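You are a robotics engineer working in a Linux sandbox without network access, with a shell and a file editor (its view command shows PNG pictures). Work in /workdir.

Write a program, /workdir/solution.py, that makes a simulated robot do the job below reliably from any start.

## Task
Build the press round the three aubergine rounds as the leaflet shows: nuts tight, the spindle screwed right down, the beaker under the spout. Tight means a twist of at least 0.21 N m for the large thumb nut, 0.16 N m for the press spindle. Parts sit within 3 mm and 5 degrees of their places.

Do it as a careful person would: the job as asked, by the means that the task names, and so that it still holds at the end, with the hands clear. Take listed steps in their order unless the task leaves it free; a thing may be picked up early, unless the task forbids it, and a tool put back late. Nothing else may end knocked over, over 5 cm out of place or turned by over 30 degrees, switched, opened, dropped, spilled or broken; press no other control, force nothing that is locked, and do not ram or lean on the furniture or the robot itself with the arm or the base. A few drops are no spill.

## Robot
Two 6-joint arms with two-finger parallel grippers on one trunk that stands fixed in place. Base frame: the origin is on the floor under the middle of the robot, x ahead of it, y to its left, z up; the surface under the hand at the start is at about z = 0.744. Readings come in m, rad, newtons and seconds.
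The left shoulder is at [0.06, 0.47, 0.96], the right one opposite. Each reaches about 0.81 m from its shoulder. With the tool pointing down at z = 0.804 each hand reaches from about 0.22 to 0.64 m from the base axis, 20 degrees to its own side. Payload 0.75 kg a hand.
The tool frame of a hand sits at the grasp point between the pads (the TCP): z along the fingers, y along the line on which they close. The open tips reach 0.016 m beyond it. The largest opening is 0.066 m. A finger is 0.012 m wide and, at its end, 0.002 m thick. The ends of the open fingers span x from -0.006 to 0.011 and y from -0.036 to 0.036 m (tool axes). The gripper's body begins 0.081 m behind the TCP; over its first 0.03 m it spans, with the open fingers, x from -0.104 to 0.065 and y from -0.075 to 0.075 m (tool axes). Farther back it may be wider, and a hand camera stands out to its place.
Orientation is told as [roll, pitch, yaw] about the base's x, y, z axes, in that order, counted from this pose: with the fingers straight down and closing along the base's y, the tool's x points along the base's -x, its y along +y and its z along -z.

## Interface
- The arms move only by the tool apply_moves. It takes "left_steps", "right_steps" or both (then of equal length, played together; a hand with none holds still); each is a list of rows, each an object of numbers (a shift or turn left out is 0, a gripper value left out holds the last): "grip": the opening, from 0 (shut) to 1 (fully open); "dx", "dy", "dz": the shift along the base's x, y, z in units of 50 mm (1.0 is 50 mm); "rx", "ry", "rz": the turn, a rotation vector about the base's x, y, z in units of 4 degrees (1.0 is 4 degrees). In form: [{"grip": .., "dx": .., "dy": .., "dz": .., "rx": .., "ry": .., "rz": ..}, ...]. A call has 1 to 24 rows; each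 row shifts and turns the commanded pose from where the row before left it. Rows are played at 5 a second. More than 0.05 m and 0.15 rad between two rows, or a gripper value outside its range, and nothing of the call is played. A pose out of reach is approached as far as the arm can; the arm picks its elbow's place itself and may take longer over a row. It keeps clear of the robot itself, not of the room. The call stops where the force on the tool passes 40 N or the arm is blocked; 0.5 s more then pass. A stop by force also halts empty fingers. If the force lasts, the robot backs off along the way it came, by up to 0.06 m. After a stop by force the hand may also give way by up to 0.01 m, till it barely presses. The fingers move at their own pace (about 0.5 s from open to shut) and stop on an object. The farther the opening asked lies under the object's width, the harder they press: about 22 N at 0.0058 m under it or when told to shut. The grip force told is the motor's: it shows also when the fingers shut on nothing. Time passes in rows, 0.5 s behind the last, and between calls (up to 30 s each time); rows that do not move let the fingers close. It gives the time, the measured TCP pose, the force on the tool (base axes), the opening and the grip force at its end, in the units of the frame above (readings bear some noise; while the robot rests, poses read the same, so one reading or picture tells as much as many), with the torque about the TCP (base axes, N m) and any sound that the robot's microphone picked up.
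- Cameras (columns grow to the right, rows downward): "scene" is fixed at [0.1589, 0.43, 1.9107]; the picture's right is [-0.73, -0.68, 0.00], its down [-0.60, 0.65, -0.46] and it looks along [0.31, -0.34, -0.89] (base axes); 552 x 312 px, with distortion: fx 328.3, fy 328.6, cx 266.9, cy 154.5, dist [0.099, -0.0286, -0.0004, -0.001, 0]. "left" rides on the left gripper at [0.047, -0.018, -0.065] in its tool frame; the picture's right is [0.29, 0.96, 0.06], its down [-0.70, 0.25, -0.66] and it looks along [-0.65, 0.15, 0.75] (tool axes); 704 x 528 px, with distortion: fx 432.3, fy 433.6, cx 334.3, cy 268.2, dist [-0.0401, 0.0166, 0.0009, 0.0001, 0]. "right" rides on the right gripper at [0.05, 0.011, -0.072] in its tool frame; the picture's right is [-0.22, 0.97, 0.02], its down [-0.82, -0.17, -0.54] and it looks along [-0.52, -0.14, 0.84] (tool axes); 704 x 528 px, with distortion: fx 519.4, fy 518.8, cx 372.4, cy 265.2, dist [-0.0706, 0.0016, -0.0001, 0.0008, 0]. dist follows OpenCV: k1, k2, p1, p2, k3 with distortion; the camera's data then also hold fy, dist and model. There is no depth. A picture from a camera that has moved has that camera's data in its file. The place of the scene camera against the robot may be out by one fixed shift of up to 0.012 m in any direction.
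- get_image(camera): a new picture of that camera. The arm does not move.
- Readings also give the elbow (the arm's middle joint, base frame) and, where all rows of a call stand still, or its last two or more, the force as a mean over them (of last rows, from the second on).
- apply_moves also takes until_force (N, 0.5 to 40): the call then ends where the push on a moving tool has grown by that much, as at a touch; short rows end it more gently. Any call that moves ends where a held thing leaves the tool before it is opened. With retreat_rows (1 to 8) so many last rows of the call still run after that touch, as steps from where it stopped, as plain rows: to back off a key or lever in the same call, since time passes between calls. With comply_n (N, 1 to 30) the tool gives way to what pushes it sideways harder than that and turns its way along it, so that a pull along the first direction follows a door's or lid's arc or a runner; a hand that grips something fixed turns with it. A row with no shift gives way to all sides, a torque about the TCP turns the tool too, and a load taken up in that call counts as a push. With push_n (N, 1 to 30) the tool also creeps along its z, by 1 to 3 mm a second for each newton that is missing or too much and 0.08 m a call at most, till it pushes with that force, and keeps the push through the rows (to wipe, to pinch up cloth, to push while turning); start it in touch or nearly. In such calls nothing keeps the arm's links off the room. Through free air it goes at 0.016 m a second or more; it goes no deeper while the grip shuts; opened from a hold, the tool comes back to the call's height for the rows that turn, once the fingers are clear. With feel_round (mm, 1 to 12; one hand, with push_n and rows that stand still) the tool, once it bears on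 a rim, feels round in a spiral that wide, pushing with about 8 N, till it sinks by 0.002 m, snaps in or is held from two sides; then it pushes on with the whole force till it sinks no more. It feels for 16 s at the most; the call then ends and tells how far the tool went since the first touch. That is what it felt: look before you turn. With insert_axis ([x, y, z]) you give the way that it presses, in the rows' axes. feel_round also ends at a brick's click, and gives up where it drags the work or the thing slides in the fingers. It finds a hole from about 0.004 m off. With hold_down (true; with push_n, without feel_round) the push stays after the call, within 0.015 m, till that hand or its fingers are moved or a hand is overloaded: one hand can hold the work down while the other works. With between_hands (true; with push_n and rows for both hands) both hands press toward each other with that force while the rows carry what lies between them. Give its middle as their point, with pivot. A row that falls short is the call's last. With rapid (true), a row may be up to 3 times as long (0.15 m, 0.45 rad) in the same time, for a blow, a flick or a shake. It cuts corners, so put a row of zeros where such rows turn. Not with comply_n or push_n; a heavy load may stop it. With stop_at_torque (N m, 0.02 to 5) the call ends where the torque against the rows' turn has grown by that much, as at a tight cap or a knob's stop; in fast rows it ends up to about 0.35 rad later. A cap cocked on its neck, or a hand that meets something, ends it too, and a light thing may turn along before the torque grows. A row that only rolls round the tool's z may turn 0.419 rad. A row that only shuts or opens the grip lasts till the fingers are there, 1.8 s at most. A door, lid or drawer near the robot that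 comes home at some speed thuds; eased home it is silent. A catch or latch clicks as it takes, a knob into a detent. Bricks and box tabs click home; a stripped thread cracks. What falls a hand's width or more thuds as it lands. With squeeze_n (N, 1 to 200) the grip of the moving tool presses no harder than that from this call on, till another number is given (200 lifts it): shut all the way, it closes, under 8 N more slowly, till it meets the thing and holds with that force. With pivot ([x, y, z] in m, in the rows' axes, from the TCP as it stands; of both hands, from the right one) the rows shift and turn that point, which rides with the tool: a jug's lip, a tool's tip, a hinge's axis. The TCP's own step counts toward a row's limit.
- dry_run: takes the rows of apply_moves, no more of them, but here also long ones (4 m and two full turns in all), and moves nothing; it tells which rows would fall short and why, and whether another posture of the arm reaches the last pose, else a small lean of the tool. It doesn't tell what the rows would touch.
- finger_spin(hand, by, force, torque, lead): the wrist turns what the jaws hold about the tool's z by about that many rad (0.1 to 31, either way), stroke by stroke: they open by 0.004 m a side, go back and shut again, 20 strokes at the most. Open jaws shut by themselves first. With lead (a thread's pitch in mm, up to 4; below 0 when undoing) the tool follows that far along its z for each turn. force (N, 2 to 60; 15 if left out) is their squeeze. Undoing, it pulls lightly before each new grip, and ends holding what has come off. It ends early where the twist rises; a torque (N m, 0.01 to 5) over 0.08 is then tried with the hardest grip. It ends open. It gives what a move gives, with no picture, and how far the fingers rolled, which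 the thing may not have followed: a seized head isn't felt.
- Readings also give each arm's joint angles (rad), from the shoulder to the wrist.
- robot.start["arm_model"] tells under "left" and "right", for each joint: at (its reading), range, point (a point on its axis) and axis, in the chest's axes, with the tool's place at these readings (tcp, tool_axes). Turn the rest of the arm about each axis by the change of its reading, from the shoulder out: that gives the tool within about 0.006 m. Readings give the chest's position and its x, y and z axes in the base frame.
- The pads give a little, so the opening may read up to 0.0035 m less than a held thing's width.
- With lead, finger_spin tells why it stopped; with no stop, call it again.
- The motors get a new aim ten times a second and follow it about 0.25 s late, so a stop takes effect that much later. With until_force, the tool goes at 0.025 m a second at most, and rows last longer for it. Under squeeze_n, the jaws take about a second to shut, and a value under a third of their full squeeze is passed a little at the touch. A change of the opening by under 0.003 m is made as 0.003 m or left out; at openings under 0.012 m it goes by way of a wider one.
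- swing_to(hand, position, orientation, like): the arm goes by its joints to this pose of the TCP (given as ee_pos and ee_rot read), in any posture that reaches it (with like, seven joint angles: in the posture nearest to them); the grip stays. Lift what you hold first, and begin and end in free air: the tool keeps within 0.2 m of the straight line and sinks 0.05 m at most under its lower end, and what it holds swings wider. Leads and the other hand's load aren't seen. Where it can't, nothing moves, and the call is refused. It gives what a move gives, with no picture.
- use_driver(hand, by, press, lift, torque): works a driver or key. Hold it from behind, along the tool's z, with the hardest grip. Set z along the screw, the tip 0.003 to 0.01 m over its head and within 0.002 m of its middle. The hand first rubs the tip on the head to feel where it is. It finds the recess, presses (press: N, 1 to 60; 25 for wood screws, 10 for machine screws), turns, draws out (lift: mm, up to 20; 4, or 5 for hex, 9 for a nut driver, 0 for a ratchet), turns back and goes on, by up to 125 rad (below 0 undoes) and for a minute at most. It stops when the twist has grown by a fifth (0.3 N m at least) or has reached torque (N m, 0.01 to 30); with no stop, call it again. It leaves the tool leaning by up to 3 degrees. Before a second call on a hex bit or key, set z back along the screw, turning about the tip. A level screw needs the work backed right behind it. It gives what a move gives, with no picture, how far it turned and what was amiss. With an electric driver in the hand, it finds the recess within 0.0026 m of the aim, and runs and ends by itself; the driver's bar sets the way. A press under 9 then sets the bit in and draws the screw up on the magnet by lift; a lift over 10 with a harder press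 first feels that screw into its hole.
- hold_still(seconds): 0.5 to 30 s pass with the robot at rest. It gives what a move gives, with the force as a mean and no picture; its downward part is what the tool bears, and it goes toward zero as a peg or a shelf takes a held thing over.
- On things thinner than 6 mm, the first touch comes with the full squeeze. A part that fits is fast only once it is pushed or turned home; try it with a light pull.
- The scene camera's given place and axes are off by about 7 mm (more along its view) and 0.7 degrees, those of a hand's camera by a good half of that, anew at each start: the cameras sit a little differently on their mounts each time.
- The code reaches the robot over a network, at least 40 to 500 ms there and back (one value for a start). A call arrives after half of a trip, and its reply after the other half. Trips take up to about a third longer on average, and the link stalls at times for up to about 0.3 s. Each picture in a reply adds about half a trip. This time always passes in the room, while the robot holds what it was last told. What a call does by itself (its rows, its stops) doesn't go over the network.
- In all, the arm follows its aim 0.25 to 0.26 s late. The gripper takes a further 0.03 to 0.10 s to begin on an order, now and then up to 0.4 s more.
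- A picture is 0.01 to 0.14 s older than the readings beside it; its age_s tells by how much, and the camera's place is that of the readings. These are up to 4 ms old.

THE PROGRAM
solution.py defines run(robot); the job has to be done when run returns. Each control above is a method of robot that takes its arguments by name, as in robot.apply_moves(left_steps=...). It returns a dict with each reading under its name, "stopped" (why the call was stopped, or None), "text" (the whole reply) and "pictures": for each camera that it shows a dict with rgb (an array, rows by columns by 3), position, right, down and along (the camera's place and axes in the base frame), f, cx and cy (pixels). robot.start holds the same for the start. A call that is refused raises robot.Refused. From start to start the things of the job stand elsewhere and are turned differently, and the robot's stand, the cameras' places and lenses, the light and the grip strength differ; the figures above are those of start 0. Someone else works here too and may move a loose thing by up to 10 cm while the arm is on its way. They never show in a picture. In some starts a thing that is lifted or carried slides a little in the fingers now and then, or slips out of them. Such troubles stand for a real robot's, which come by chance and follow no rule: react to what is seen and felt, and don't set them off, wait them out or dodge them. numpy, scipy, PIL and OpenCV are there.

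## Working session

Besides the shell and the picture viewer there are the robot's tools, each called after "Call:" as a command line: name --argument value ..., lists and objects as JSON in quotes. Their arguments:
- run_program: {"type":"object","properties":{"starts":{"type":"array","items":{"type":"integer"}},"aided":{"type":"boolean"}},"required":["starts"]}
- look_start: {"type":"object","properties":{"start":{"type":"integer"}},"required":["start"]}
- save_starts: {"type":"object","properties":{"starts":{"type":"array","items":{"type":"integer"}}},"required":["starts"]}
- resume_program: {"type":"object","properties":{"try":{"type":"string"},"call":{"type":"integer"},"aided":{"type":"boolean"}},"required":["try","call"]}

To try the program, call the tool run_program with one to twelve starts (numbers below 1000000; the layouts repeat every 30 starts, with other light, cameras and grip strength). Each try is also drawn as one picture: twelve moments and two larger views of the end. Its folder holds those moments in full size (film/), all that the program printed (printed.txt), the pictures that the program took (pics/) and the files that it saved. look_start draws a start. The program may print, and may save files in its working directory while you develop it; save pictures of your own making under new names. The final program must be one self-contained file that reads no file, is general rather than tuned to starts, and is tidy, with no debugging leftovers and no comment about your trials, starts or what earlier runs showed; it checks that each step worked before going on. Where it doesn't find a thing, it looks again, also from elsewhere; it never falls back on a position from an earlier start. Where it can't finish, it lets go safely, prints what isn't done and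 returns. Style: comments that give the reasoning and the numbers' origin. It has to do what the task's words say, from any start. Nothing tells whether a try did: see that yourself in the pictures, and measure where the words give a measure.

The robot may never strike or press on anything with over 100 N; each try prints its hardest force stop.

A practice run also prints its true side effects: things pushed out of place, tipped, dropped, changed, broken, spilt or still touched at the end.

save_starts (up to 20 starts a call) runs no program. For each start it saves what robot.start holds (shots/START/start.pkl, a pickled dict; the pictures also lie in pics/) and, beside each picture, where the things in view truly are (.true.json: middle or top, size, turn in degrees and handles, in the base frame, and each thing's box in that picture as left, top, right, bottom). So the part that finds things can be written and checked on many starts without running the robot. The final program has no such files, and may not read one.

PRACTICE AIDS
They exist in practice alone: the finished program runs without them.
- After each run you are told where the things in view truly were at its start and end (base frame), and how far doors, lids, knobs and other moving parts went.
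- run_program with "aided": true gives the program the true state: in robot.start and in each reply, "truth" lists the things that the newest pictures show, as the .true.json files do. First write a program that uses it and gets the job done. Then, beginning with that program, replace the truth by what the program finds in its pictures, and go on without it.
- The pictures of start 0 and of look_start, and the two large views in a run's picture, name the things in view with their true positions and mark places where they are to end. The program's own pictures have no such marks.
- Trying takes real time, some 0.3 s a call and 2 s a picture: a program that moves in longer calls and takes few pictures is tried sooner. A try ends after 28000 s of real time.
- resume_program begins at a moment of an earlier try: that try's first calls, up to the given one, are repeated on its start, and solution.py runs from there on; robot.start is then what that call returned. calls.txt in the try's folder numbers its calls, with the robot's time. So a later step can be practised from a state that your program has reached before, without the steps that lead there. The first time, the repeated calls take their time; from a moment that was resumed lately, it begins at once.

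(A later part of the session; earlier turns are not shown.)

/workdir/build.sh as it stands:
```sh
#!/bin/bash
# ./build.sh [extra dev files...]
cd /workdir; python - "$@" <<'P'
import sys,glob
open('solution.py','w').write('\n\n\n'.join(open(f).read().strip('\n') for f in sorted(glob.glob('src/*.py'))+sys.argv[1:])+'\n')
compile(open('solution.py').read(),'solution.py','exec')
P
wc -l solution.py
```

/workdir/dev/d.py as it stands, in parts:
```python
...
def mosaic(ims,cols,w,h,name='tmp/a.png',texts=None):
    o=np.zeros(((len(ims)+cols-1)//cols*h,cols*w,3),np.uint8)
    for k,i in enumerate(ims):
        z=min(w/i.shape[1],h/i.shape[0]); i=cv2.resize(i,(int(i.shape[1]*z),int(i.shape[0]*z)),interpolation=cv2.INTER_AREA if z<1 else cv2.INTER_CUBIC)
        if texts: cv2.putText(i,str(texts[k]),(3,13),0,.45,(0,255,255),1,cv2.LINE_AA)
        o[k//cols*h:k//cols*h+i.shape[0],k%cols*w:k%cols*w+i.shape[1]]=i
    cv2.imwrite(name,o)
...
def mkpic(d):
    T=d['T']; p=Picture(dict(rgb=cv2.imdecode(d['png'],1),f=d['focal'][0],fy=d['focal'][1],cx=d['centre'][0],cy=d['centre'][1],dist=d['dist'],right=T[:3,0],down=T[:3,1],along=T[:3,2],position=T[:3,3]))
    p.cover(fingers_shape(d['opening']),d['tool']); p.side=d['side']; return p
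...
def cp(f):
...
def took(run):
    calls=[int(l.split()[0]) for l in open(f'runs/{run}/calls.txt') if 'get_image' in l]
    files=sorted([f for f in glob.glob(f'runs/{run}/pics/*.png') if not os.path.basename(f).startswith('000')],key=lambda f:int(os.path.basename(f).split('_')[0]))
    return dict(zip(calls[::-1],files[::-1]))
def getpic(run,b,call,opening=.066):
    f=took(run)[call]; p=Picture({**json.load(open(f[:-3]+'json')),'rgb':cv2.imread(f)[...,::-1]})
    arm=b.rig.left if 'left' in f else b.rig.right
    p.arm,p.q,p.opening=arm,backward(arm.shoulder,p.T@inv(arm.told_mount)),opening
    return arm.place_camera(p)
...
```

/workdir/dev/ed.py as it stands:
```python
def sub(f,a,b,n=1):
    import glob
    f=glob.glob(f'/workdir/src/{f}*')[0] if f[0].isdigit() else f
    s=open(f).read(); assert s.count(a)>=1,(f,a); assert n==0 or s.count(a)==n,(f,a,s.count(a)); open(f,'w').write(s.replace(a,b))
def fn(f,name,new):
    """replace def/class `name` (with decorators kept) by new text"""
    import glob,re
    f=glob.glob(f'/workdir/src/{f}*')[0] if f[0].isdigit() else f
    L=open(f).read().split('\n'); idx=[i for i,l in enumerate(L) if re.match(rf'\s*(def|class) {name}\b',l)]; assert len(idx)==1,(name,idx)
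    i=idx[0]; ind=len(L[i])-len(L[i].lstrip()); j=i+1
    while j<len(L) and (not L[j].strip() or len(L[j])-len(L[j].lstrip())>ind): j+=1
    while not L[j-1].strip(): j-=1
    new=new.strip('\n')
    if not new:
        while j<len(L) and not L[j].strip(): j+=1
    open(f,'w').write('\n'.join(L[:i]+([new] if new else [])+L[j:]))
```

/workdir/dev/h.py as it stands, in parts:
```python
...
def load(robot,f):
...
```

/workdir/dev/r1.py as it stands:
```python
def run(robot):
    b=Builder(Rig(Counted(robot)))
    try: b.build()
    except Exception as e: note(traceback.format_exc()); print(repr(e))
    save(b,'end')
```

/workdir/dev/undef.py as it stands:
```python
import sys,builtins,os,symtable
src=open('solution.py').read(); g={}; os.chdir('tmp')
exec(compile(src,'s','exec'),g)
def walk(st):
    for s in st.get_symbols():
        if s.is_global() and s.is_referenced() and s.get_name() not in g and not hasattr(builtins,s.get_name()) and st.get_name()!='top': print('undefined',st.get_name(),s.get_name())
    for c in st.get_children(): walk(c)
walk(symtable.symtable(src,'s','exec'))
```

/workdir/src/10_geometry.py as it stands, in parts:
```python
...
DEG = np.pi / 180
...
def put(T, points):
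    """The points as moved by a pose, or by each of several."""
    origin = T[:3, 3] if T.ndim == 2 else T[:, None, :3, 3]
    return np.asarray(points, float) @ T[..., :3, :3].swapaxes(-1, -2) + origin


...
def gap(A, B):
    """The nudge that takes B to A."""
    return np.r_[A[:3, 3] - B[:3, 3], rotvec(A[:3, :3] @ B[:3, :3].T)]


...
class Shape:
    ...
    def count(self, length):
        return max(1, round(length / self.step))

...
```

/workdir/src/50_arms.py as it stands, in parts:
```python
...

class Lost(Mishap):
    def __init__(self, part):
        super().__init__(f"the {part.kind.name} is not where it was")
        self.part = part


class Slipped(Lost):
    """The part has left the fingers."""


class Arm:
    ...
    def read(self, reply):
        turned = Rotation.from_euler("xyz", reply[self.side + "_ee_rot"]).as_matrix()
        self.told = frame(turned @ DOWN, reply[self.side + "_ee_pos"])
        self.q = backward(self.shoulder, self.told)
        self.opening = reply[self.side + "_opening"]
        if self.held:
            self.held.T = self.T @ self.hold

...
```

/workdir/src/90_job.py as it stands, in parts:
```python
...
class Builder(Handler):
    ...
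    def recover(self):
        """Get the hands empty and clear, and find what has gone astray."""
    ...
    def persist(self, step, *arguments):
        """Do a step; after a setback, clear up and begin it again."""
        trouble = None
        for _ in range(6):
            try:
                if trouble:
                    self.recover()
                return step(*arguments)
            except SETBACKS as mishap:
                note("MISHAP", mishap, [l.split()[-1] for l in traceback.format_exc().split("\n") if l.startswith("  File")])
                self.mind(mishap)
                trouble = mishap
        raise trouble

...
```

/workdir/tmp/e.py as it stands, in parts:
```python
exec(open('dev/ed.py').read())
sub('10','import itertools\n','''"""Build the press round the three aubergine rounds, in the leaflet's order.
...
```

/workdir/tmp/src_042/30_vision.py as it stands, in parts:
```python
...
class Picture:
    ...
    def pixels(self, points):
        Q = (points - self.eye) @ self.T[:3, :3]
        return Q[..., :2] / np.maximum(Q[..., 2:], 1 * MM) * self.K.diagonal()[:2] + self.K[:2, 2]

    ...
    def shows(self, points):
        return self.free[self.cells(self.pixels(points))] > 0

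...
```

Call:
run_program --starts '[200,201,202,203,204,205,206,207]' --aided false

```text
start 200: the program ran to its end; ended at 3016 s after 1309 calls; force stops 0; side effects: none; picture: runs/045_start200/film.png
truly, at the start (base frame, m): aubergine round middle [0.475, -0.054, 0.763], turned 18.0 degrees; aubergine round middle [0.475, -0.161, 0.763], turned -83.0 degrees; aubergine round middle [0.486, -0.248, 0.763], turned -83.0 degrees; post sleeve middle [0.56, -0.244, 0.778], turned -179.0 degrees; post sleeve middle [0.595, -0.335, 0.766], turned -8.0 degrees; press hoop middle [0.739, -0.244, 0.761], turned 18.0 degrees; press stave middle [0.399, 0.265, 0.802], turned 81.0 degrees; press stave middle [0.416, 0.326, 0.802], turned 97.0 degrees; press stave middle [0.409, 0.384, 0.802], turned -84.0 degrees; press stave middle [0.403, 0.442, 0.802], turned -83.0 degrees; press stave middle [0.489, 0.276, 0.802], turned 97.0 degrees; press stave middle [0.482, 0.334, 0.802], turned -80.0 degrees; press stave middle [0.475, 0.392, 0.802], turned 97.0 degrees; press stave middle [0.468, 0.449, 0.802], turned 97.0 degrees; pressing plate middle [0.572, -0.126, 0.773], turned -69.0 degrees; press crossbar middle [0.551, 0.368, 0.762], turned -61.0 degrees
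truly, at the end (base frame, m): aubergine round middle [0.53, 0.107, 0.869], turned 24.0 degrees; aubergine round middle [0.53, 0.105, 0.834], turned -32.0 degrees; aubergine round middle [0.53, 0.105, 0.852], turned -33.0 degrees; post sleeve middle [0.521, 0.187, 0.84], turned -44.0 degrees; press hoop middle [0.53, 0.105, 0.871], turned 97.0 degrees; press stave middle [0.485, 0.1, 0.859], turned 96.0 degrees; press stave middle [0.573, 0.11, 0.859], turned 97.0 degrees; press stave middle [0.495, 0.133, 0.859], turned -129.0 degrees; press stave middle [0.524, 0.149, 0.859], turned -173.0 degrees; press stave middle [0.502, 0.07, 0.859], turned 141.0 degrees; pressing plate middle [0.529, 0.105, 0.897], turned -108.0 degrees; press crossbar middle [0.529, 0.104, 0.946], turned -84.0 degrees; drip beaker middle [0.443, 0.095, 0.778], turned -162.0 degrees; large thumb nut middle [0.539, 0.023, 0.961], turned 73.0 degrees; large thumb nut middle [0.52, 0.187, 0.961], turned -119.0 degrees; press spindle middle [0.529, 0.104, 0.954], turned 173.0 degrees

start 201: the program ran to its end; ended at 2774 s after 1255 calls; force stops 0; side effects: none; picture: runs/045_start201/film.png
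truly, at the start (base frame, m): aubergine round middle [0.452, -0.148, 0.761], turned -140.0 degrees; aubergine round middle [0.468, -0.237, 0.761], turned -85.0 degrees; aubergine round middle [0.476, -0.321, 0.761], turned -85.0 degrees; post sleeve middle [0.559, -0.418, 0.764], turned 32.0 degrees; post sleeve middle [0.634, -0.406, 0.764], turned 14.0 degrees; press hoop middle [0.675, -0.214, 0.759], turned 127.0 degrees; press stave middle [0.43, 0.177, 0.799], turned 95.0 degrees; press stave middle [0.425, 0.233, 0.799], turned 98.0 degrees; press stave middle [0.445, 0.275, 0.799], turned 86.0 degrees; press stave middle [0.415, 0.345, 0.799], turned -85.0 degrees; press stave middle [0.47, 0.183, 0.799], turned -79.0 degrees; press stave middle [0.489, 0.239, 0.799], turned 95.0 degrees; press stave middle [0.484, 0.295, 0.799], turned 95.0 degrees; press stave middle [0.451, 0.343, 0.799], turned 111.0 degrees; pressing plate middle [0.563, -0.203, 0.771], turned -138.0 degrees; press crossbar middle [0.594, 0.478, 0.749], turned -177.0 degrees
truly, at the end (base frame, m): post sleeve middle [0.523, 0.096, 0.836], turned -35.0 degrees; press hoop middle [0.531, 0.018, 0.865], turned 96.0 degrees; press stave middle [0.498, 0.044, 0.853], turned 51.0 degrees; press stave middle [0.535, -0.025, 0.853], turned 5.0 degrees; press stave middle [0.558, 0.051, 0.853], turned -39.0 degrees; press stave middle [0.488, 0.012, 0.853], turned -84.0 degrees; press stave middle [0.527, 0.059, 0.853], turned 6.0 degrees; press stave middle [0.503, -0.016, 0.853], turned 142.0 degrees; press stave middle [0.573, 0.022, 0.853], turned 97.0 degrees; pressing plate middle [0.53, 0.018, 0.89], turned -147.0 degrees; press crossbar middle [0.53, 0.017, 0.937], turned 96.0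 degrees; drip beaker middle [0.446, 0.009, 0.776], turned -68.0 degrees; large thumb nut middle [0.523, 0.096, 0.952], turned 167.0 degrees; large thumb nut middle [0.539, -0.062, 0.952], turned 92.0 degrees; press spindle middle [0.53, 0.017, 0.945], turned -59.0 degrees

start 202: the program ran to its end; ended at 3358 s after 1309 calls; force stops 0; side effects: none; picture: runs/045_start202/film.png
truly, at the start (base frame, m): aubergine round middle [0.424, -0.011, 0.766], turned 153.0 degrees; aubergine round middle [0.453, -0.091, 0.766], turned -83.0 degrees; aubergine round middle [0.463, -0.176, 0.766], turned -83.0 degrees; post sleeve middle [0.597, -0.274, 0.757], turned 9.0 degrees; post sleeve middle [0.664, -0.26, 0.769], turned 176.0 degrees; press hoop middle [0.696, -0.13, 0.764], turned 76.0 degrees; press stave middle [0.402, 0.328, 0.804], turned 97.0 degrees; press stave middle [0.396, 0.384, 0.804], turned 97.0 degrees; press stave middle [0.389, 0.441, 0.804], turned 97.0 degrees; press stave middle [0.382, 0.497, 0.804], turned -83.0 degrees; press stave middle [0.466, 0.335, 0.804], turned 97.0 degrees; press stave middle [0.46, 0.392, 0.804], turned 97.0 degrees; press stave middle [0.428, 0.449, 0.804], turned 93.0 degrees; press stave middle [0.427, 0.495, 0.804], turned 97.0 degrees; pressing plate middle [0.543, -0.06, 0.776], turned 167.0 degrees; press crossbar middle [0.532, 0.422, 0.765], turned -73.0 degrees
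truly, at the end (base frame, m): aubergine round middle [0.506, 0.17, 0.836], turned -20.0 degrees; aubergine round middle [0.506, 0.17, 0.853], turned -22.0 degrees; aubergine round middle [0.506, 0.17, 0.87], turned -13.0 degrees; post sleeve middle [0.498, 0.249, 0.841], turned 57.0 degrees; press hoop middle [0.507, 0.171, 0.872], turned -84.0 degrees; press stave middle [0.462, 0.165, 0.859], turned -83.0 degrees; press stave middle [0.502, 0.213, 0.859], turned 7.0 degrees; press stave middle [0.479, 0.136, 0.859], turned -38.0 degrees; press stave middle [0.472, 0.198, 0.859], turned 51.0 degrees; press stave middle [0.511, 0.127, 0.859], turned 6.0 degrees; press stave middle [0.534, 0.204, 0.859], turned 141.0 degrees; pressing plate middle [0.506, 0.17, 0.897], turned -158.0 degrees; press crossbar middle [0.506, 0.17, 0.945], turned -84.0 degrees; drip beaker middle [0.421, 0.16, 0.781], turned 22.0 degrees; large thumb nut middle [0.497, 0.25, 0.959], turned -12.0 degrees; large thumb nut middle [0.515, 0.09, 0.959], turned 152.0 degrees

start 203: the program ran to its end; ended at 3088 s after 1338 calls; force stops 0; side effects: none; picture: runs/045_start203/film.png
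truly, at the start (base frame, m): aubergine round middle [0.477, -0.141, 0.754], turned 133.0 degrees; aubergine round middle [0.472, -0.231, 0.754], turned -87.0 degrees; aubergine round middle [0.476, -0.32, 0.754], turned -87.0 degrees; post sleeve middle [0.612, -0.31, 0.77], turned 166.0 degrees; post sleeve middle [0.611, -0.375, 0.77], turned 174.0 degrees; press hoop middle [0.685, -0.243, 0.752], turned 81.0 degrees; press stave middle [0.449, 0.211, 0.794], turned 93.0 degrees; press stave middle [0.446, 0.271, 0.794], turned 93.0 degrees; press stave middle [0.443, 0.33, 0.794], turned 93.0 degrees; press stave middle [0.44, 0.39, 0.794], turned -87.0 degrees; press stave middle [0.516, 0.214, 0.794], turned 93.0 degrees; press stave middle [0.487, 0.273, 0.794], turned 110.0 degrees; press stave middle [0.511, 0.334, 0.794], turned 93.0 degrees; press stave middle [0.508, 0.393, 0.794], turned 93.0 degrees; pressing plate middle [0.574, -0.247, 0.765], turned 50.0 degrees; press crossbar middle [0.618, 0.43, 0.753], turned 169.0 degrees
truly, at the end (base frame, m): aubergine round middle [0.546, 0.038, 0.863], turned 134.0 degrees; aubergine round middle [0.546, 0.038, 0.827], turned 4.0 degrees; aubergine round middle [0.547, 0.039, 0.845], turned 5.0 degrees; post sleeve middle [0.55, -0.047, 0.833], turned -162.0 degrees; post sleeve middle [0.545, 0.122, 0.833], turned 127.0 degrees; press hoop middle [0.547, 0.037, 0.865], turned 92.0 degrees; press stave middle [0.501, 0.036, 0.852], turned 92.0 degrees; press stave middle [0.513, 0.069, 0.852], turned -133.0 degrees; press stave middle [0.548, -0.008, 0.852], turned 2.0 degrees; press stave middle [0.516, 0.004, 0.852], turned -43.0 degrees; press stave middle [0.545, 0.083, 0.852], turned -178.0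 degrees; pressing plate middle [0.547, 0.038, 0.892], turned 80.0 degrees; press crossbar middle [0.546, 0.038, 0.942], turned 92.0 degrees; drip beaker middle [0.456, 0.034, 0.77], turned -96.0 degrees; large thumb nut middle [0.549, -0.047, 0.957], turned -54.0 degrees; large thumb nut middle [0.544, 0.122, 0.957], turned 109.0 degrees

start 204: the program ran to its end; ended at 3082 s after 1400 calls; force stops 0; side effects: none; picture: runs/045_start204/film.png
truly, at the start (base frame, m): aubergine round middle [0.463, -0.101, 0.755], turned -111.0 degrees; aubergine round middle [0.463, -0.185, 0.755], turned -92.0 degrees; aubergine round middle [0.46, -0.272, 0.755], turned -92.0 degrees; post sleeve middle [0.579, -0.246, 0.771], turned 15.0 degrees; post sleeve middle [0.602, -0.381, 0.759], turned 118.0 degrees; press hoop middle [0.677, -0.197, 0.753], turned 121.0 degrees; press stave middle [0.476, 0.242, 0.795], turned 88.0 degrees; press stave middle [0.478, 0.3, 0.795], turned 89.0 degrees; press stave middle [0.48, 0.358, 0.795], turned 90.0 degrees; press stave middle [0.482, 0.416, 0.795], turned -92.0 degrees; press stave middle [0.541, 0.24, 0.795], turned 88.0 degrees; press stave middle [0.543, 0.298, 0.795], turned 88.0 degrees; press stave middle [0.545, 0.356, 0.795], turned 88.0 degrees; press stave middle [0.523, 0.41, 0.795], turned 84.0 degrees; pressing plate middle [0.554, -0.169, 0.766], turned 103.0 degrees; press crossbar middle [0.644, 0.468, 0.754], turned 77.0 degrees
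truly, at the end (base frame, m): post sleeve middle [0.563, 0.151, 0.832], turned 71.0 degrees; press hoop middle [0.558, 0.071, 0.863], turned 87.0 degrees; press stave middle [0.514, 0.073, 0.85], turned 87.0 degrees; press stave middle [0.524, 0.04, 0.85], turned 132.0 degrees; press stave middle [0.555, 0.025, 0.85], turned -3.0 degrees; press stave middle [0.601, 0.068, 0.85], turned 87.0 degrees; press stave middle [0.56, 0.114, 0.85], turned -3.0 degrees; press stave middle [0.529, 0.103, 0.85], turned -138.0 degrees; pressing plate middle [0.558, 0.071, 0.889], turned -5.0 degrees; press crossbar middle [0.557, 0.071, 0.937], turned -93.0 degrees; drip beaker middle [0.47, 0.075, 0.771], turned -78.0 degrees; large thumb nut middle [0.562, 0.151, 0.952], turned 151.0 degrees; large thumb nut middle [0.553, -0.012, 0.952], turned 16.0 degrees; press spindle middle [0.557, 0.071, 0.945], turned -32.0 degrees

start 205: the program ran to its end; ended at 3301 s after 1442 calls; force stops 0; side effects: none; picture: runs/045_start205/film.png
truly, at the start (base frame, m): aubergine round middle [0.465, -0.155, 0.769], turned 1.0 degrees; aubergine round middle [0.483, -0.253, 0.769], turned -91.0 degrees; aubergine round middle [0.481, -0.34, 0.769], turned -91.0 degrees; post sleeve middle [0.628, -0.41, 0.785], turned -80.0 degrees; post sleeve middle [0.53, -0.404, 0.785], turned -45.0 degrees; press hoop middle [0.75, -0.313, 0.767], turned 131.0 degrees; press stave middle [0.487, 0.177, 0.809], turned -94.0 degrees; press stave middle [0.466, 0.243, 0.809], turned 77.0 degrees; press stave middle [0.489, 0.293, 0.809], turned 89.0 degrees; press stave middle [0.553, 0.176, 0.809], turned 89.0 degrees; press stave middle [0.554, 0.234, 0.809],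 turned 89.0 degrees; press stave middle [0.555, 0.292, 0.809], turned 89.0 degrees; press stave middle [0.556, 0.35, 0.809], turned 92.0 degrees; pressing plate middle [0.575, -0.264, 0.78], turned 91.0 degrees; press crossbar middle [0.619, 0.341, 0.768], turned -84.0 degrees; drip beaker middle [0.595, -0.142, 0.779], turned -119.0 degrees
truly, at the end (base frame, m): post sleeve middle [0.568, -0.078, 0.847], turned -59.0 degrees; post sleeve middle [0.575, 0.087, 0.847], turned -105.0 degrees; press hoop middle [0.571, 0.003, 0.878], turned 88.0 degrees; press stave middle [0.538, -0.026, 0.865], turned -46.0 degrees; press stave middle [0.527, 0.006, 0.865], turned 88.0 degrees; press stave middle [0.569, -0.04, 0.865], turned -3.0 degrees; press stave middle [0.541, 0.038, 0.865], turned 43.0 degrees; press stave middle [0.615, 0.003, 0.865], turned 88.0 degrees; press stave middle [0.601, -0.028, 0.865], turned 42.0 degrees; press stave middle [0.573, 0.048, 0.865], turned -1.0 degrees; pressing plate middle [0.572, 0.005, 0.903], turned 44.0 degrees; press crossbar middle [0.57, 0.005, 0.952], turned -92.0 degrees; drip beaker middle [0.483, 0.008, 0.785], turned 178.0 degrees; large thumb nut middle [0.574, 0.086, 0.967], turned 106.0 degrees; large thumb nut middle [0.567, -0.078, 0.967], turned -72.0 degrees; press spindle middle [0.57, 0.005, 0.96], turned -79.0 degrees

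start 206: the program ran to its end; ended at 3395 s after 1286 calls; force stops 1, the hardest at 40 N; side effects: none; picture: runs/045_start206/film.png
truly, at the start (base frame, m): aubergine round middle [0.447, -0.127, 0.765], turned 124.0 degrees; aubergine round middle [0.459, -0.206, 0.765], turned -93.0 degrees; aubergine round middle [0.455, -0.289, 0.765], turned -93.0 degrees; post sleeve middle [0.582, -0.346, 0.78], turned -63.0 degrees; post sleeve middle [0.49, -0.364, 0.78], turned -56.0 degrees; press hoop middle [0.697, -0.326, 0.763], turned 170.0 degrees; press stave middle [0.481, 0.207, 0.803], turned 87.0 degrees; press stave middle [0.484, 0.262, 0.803], turned 87.0 degrees; press stave middle [0.488, 0.318, 0.803], turned 87.0 degrees; press stave middle [0.491, 0.374, 0.803], turned -93.0 degrees; press stave middle [0.544, 0.203, 0.803], turned 87.0 degrees; press stave middle [0.547, 0.259, 0.803], turned 87.0 degrees; press stave middle [0.551, 0.315, 0.803], turned 87.0 degrees; press stave middle [0.554, 0.37, 0.803], turned 87.0 degrees; pressing plate middle [0.542, -0.189, 0.775], turned 175.0 degrees; press crossbar middle [0.62, 0.467, 0.76], turned 14.0 degrees
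truly, at the end (base frame, m): post sleeve middle [0.554, -0.044, 0.839], turned -67.0 degrees; post sleeve middle [0.562, 0.114, 0.839], turned 55.0 degrees; press hoop middle [0.558, 0.034, 0.869], turned 87.0 degrees; press stave middle [0.515, 0.036, 0.857], turned 87.0 degrees; press stave middle [0.526, 0.005, 0.857], turned 134.0 degrees; press stave middle [0.556, -0.008, 0.857], turned -3.0 degrees; press stave middle [0.6, 0.033, 0.857], turned 87.0 degrees; press stave middle [0.529, 0.066, 0.857], turned -137.0 degrees; press stave middle [0.56, 0.076, 0.857], turned 177.0 degrees; pressing plate middle [0.558, 0.034, 0.894], turned 83.0 degrees; press crossbar middle [0.558, 0.034, 0.94], turned -92.0 degrees; drip beaker middle [0.474, 0.037, 0.78], turned 165.0 degrees; large thumb nut middle [0.561, 0.113, 0.955], turned -29.0 degrees; large thumb nut middle [0.554, -0.045, 0.955], turned 32.0 degrees; press spindle middle [0.558, 0.034, 0.948], turned 141.0 degrees

start 207: the program ran to its end; ended at 3136 s after 1381 calls; force stops 0; side effects: none; picture: runs/045_start207/film.png
truly, at the start (base frame, m): aubergine round middle [0.466, -0.134, 0.761], turned -175.0 degrees; aubergine round middle [0.454, -0.204, 0.761], turned -95.0 degrees; aubergine round middle [0.447, -0.291, 0.761], turned -95.0 degrees; post sleeve middle [0.516, -0.404, 0.764], turned 35.0 degrees; post sleeve middle [0.568, -0.425, 0.752], turned -3.0 degrees; press hoop middle [0.667, -0.227, 0.759], turned -120.0 degrees; press stave middle [0.489, 0.223, 0.8], turned 85.0 degrees; press stave middle [0.468, 0.283, 0.8], turned 87.0 degrees; press stave middle [0.499, 0.339, 0.8], turned 85.0 degrees; press stave middle [0.504, 0.396,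 0.8], turned -95.0 degrees; press stave middle [0.554, 0.218, 0.8], turned 85.0 degrees; press stave middle [0.559, 0.275, 0.8], turned 87.0 degrees; press stave middle [0.564, 0.333, 0.8], turned -96.0 degrees; press stave middle [0.547, 0.409, 0.8], turned 92.0 degrees; pressing plate middle [0.536, -0.222, 0.771], turned -36.0 degrees; press crossbar middle [0.629, 0.303, 0.76], turned -80.0 degrees
truly, at the end (base frame, m): post sleeve middle [0.572, 0.125, 0.838], turned 101.0 degrees; press hoop middle [0.562, 0.043, 0.869], turned -97.0 degrees; press stave middle [0.526, 0.017, 0.856], turned 129.0 degrees; press stave middle [0.533, 0.079, 0.856], turned -142.0 degrees; press stave middle [0.517, 0.05, 0.856], turned 83.0 degrees; press stave middle [0.567, 0.088, 0.856], turned 173.0 degrees; press stave middle [0.555, 0.0, 0.856], turned 172.0 degrees; pressing plate middle [0.561, 0.045, 0.894], turned -129.0 degrees; press crossbar middle [0.56, 0.044, 0.943], turned -97.0 degrees; drip beaker middle [0.475, 0.055, 0.776], turned -33.0 degrees; large thumb nut middle [0.551, -0.037, 0.958], turned -86.0 degrees; large thumb nut middle [0.571, 0.125, 0.958], turned 6.0 degrees; press spindle middle [0.561, 0.044, 0.951], turned -29.0 degrees
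```

```bash
cd /workdir; ls runs/045_start202 runs/045_start202/film; grep -vE 's (apply_moves|get_image)$' runs/045_start20*/calls.txt | cut -c1-220 | head -30; python -c "
import cv2
print(cv2.imread('runs/045_start202/film.png').shape)"
```

```text
runs/045_start202:
calls.txt
film
film.png
pics
printed.txt
solution.py

runs/045_start202/film:
00_0s.png
01_52s.png
02_121s.png
03_314s.png
04_492s.png
05_772s.png
06_1069s.png
07_1316s.png
08_1626s.png
09_2224s.png
10_2734s.png
11_3358s.png
(1000, 1280, 3)
```

View /workdir/runs/045_start202/film.png

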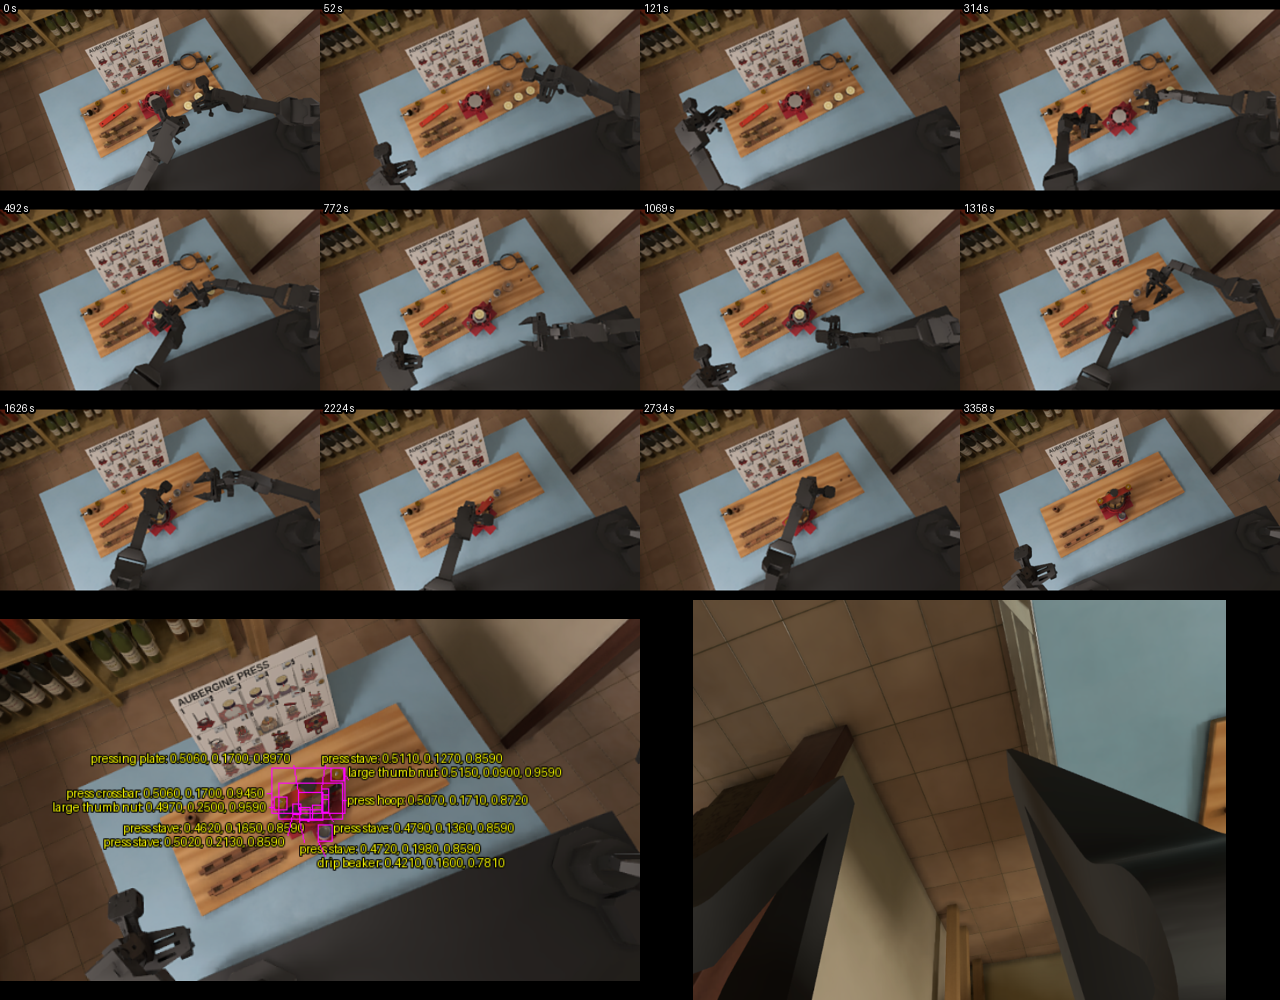

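```bash
cd /workdir; python - <<'EOF'
exec(open('dev/d.py').read())
for r in sorted(glob.glob('runs/04[23]_start*')):
    r=r[5:]
    a,e=cp(r+'/survey'),cp(r+'/end')
    L=open(f'runs/{r}/log.txt').read()
    g=gap(e.press.T,a.press.T); gb=gap(e.board.T,a.board.T)
    print(r,(g[:2]*1000).round(1),round(g[5]/DEG,1),'board',(gb[:2]*1000).round(1),'slides',L.count('handhold left'))
ims=[];tx=[]
for s in range(200,208):
    F=sorted(glob.glob(f'runs/045_start{s}/pics/*.png'),key=lambda f:int(os.path.basename(f).split('_')[0]))
    for k in (-11,-10,-1):
        ims.append(cv2.imread(F[k])[::-1,::-1].copy()); tx.append(f'{s}')
mosaic(ims,6,264,198,texts=tx)
EOF
```

```text
042_start107 [ 0.9 -5.9] 3.8 board [-1.6  1.1] slides 3
042_start109 [-1.7  1.3] -1.3 board [-0.2 -2.1] slides 2
042_start110 [-3.2  1.3] -0.7 board [-1.9 -0.2] slides 2
042_start111 [0.7 0.2] -0.2 board [0.5 2. ] slides 2
042_start112 [-4.4  1.9] 0.3 board [-1.   0.8] slides 2
042_start114 [-90.8  24.9] 19.5 board [0. 0.] slides 1
042_start115 [-2.1  0.4] -0.2 board [-1.   2.2] slides 2
042_start121 [-2.4  0.9] -0.3 board [-1.4  0.8] slides 2
043_start125 [-1.3  2. ] -1.0 board [-6.2  2.2] slides 2
043_start126 [-0.3  1.1] -1.2 board [-2.8  1.3] slides 2
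043_start129 [ 1.2 -3.1] 2.4 board [-4.1  0.4] slides 2
043_start144 [-2.8  2.8] -2.3 board [-1.1  0.3] slides 2
043_start145 [-1.8  0.8] -1.2 board [0.1 3. ] slides 2
043_start147 [-88.7  28.5] 18.8 board [0. 0.] slides 1
043_start148 [-1.2  2. ] -0.6 board [-6.9  4.6] slides 3
043_start149 [-1.2 -2.8] 0.8 board [1.9 0.4] slides 2
```

View /workdir/tmp/a.png

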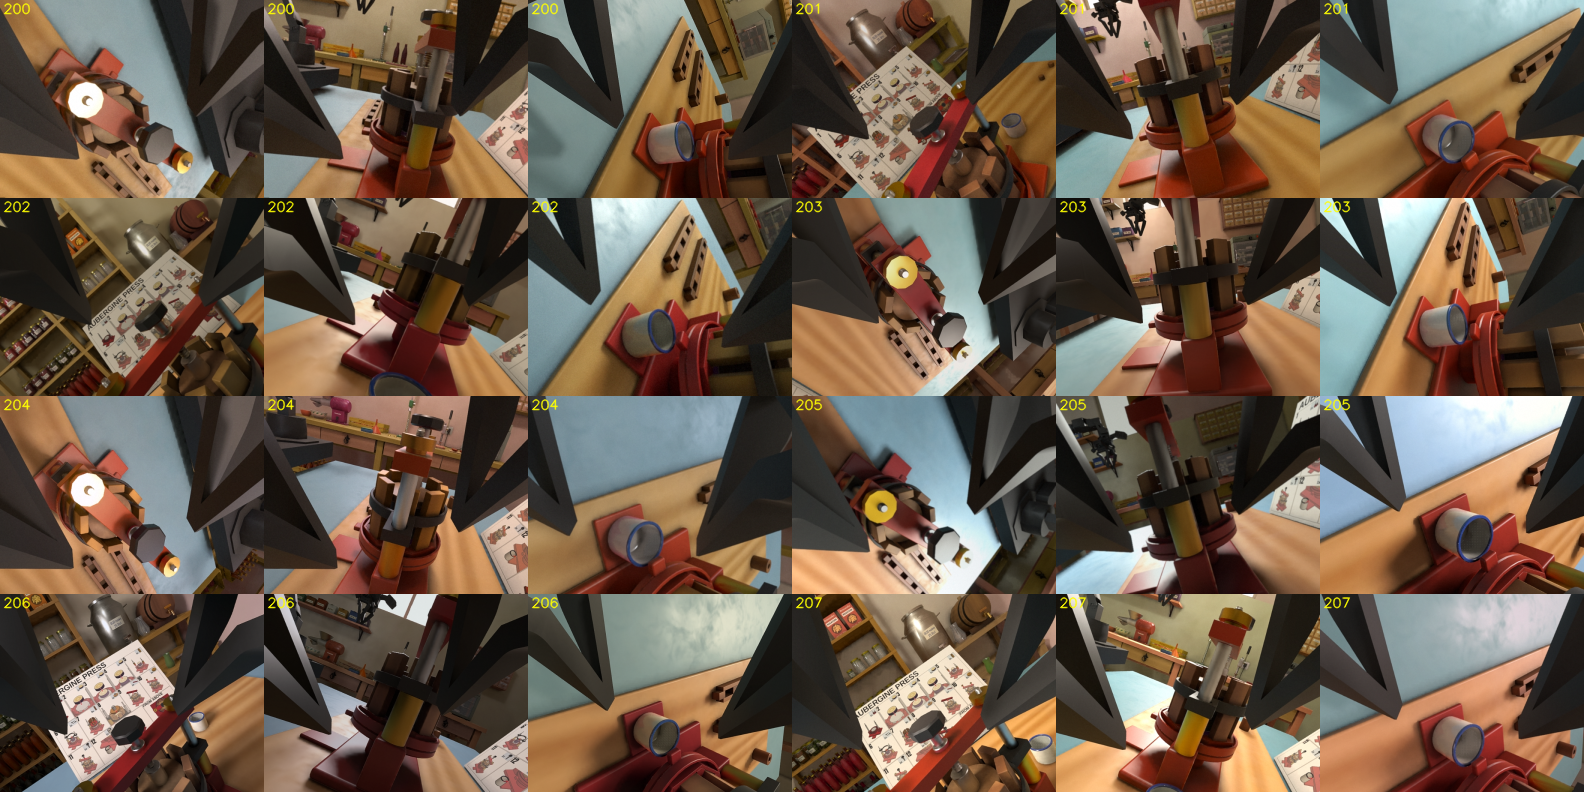

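```bash
cd /workdir; cat > tmp/t.py <<'EOF'
exec(open('dev/d.py').read())
ims=[];tx=[]
for r in sorted(glob.glob('runs/04[23]_start*'))[2:14]:
    r=r[5:]; b=cp(r+'/survey'); tk=took(r)
    u,v=np.meshgrid(np.linspace(0,1,520),np.linspace(0,1,400))
    P=put(b.board.T,(np.dstack([330-108*v,218-436*u,305-317*v])*b.board.shape.mm).reshape(-1,3)).reshape(400,520,3)
    cand=[]
    for c,f in tk.items():
        if 'scene' in f: continue
        d=json.load(open(f[:-3]+'json')); Q=(P[::40,::40].reshape(-1,3)-d['position'])@np.c_[d['right'],d['down'],d['along']]
        px=Q[:,:2]/np.maximum(Q[:,2:],1e-3)*d['f']+[d['cx'],d['cy']]
        cand.append((((px>0)&(px<[704,528])).all(1).mean(),c))
    st=[]
    for _,c in sorted(cand)[-14:]:
        p=getpic(r,b,c); im=cv2.remap(p.rgb[...,::-1],np.float32(p.pixels(P)),None,1).astype(np.float32); m=p.shows(P); st.append((m.mean(),im,m))
    out=np.zeros((400,520,3),np.float32)
    for _,im,m in sorted(st,key=lambda s:s[0]):
        if m.any(): out[m]=(im*230/np.percentile(im[m],85,axis=0))[m]
    ims.append(np.clip(out,0,255).astype(np.uint8)); tx.append(r)
mosaic(ims,4,400,308,texts=tx)
EOF
python tmp/t.py
```

```text
(no output)
```

View /workdir/tmp/a.png

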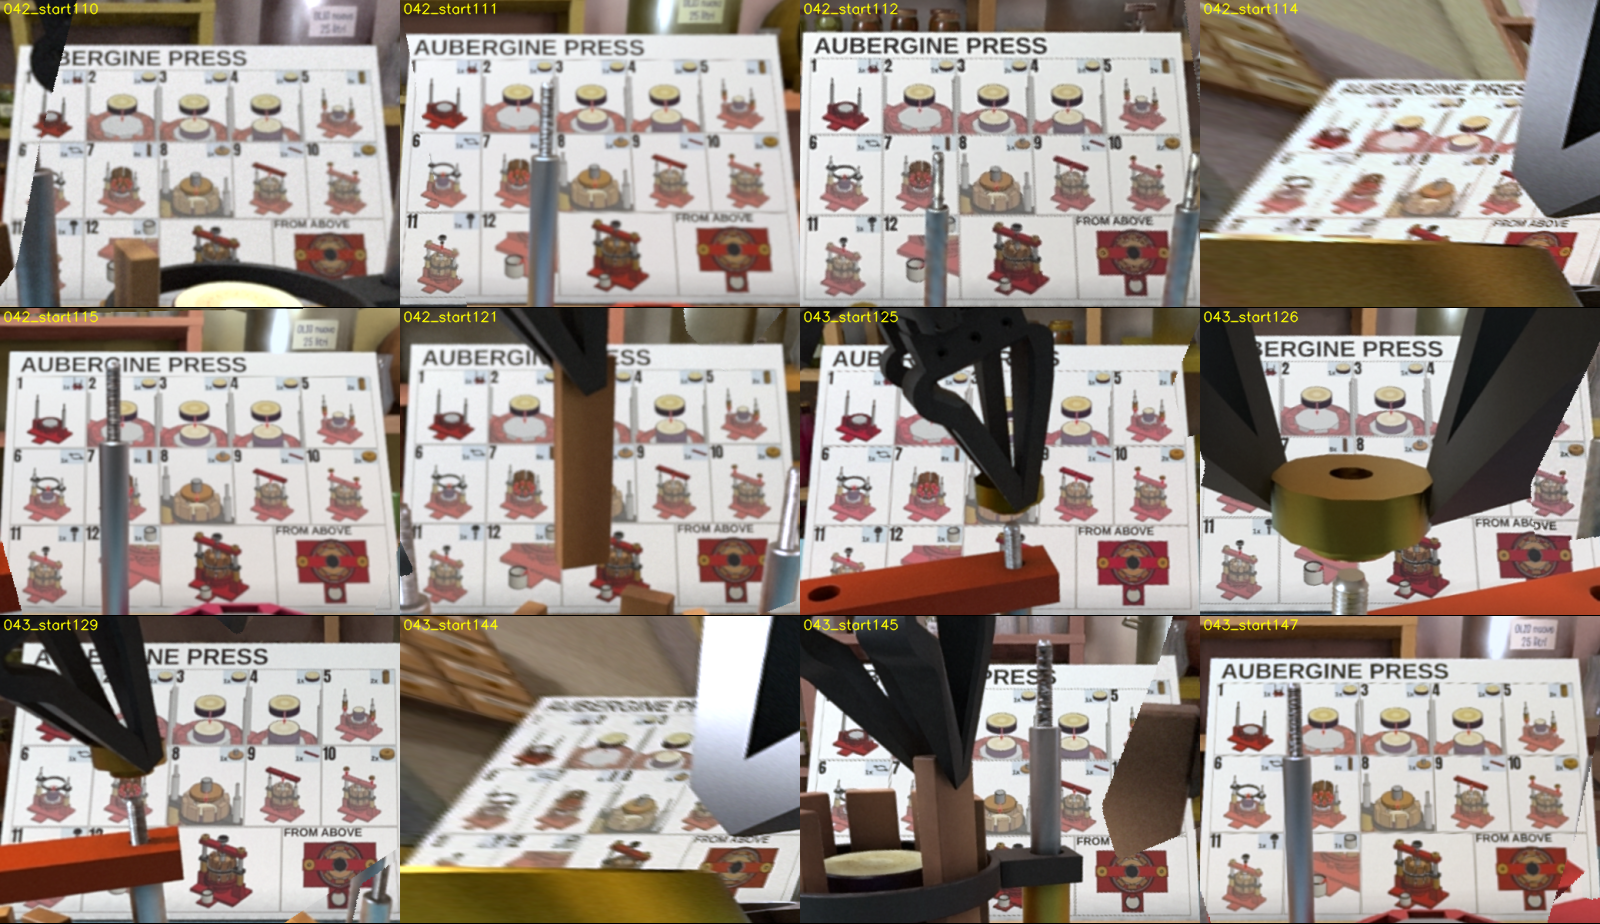

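```bash
cd /workdir; python - <<'EOF'
exec(open('dev/ed.py').read())
fn('50','Lost','''
class Lost(Mishap):
    """A part has to be looked for."""
    WHY = "is not where it was"

    def __init__(self, part):
        super().__init__(f"the {part.kind.name} {self.WHY}")
        self.part = part
''')
fn('50','Slipped','''
class Slipped(Lost):
    WHY = "has slipped out of the fingers"
''')
sub('90','''                    self.recover()
                return step''','''                    print(f"Mending: {trouble}.")
                    self.recover()
                return step''')
sub('90','''                        raise
''','''                        raise
                    print(f"Checking: {slip} over its place.")
''')
EOF
./build.sh dev/h.py dev/r1.py; python dev/undef.py
```

```text
2598 solution.py
```

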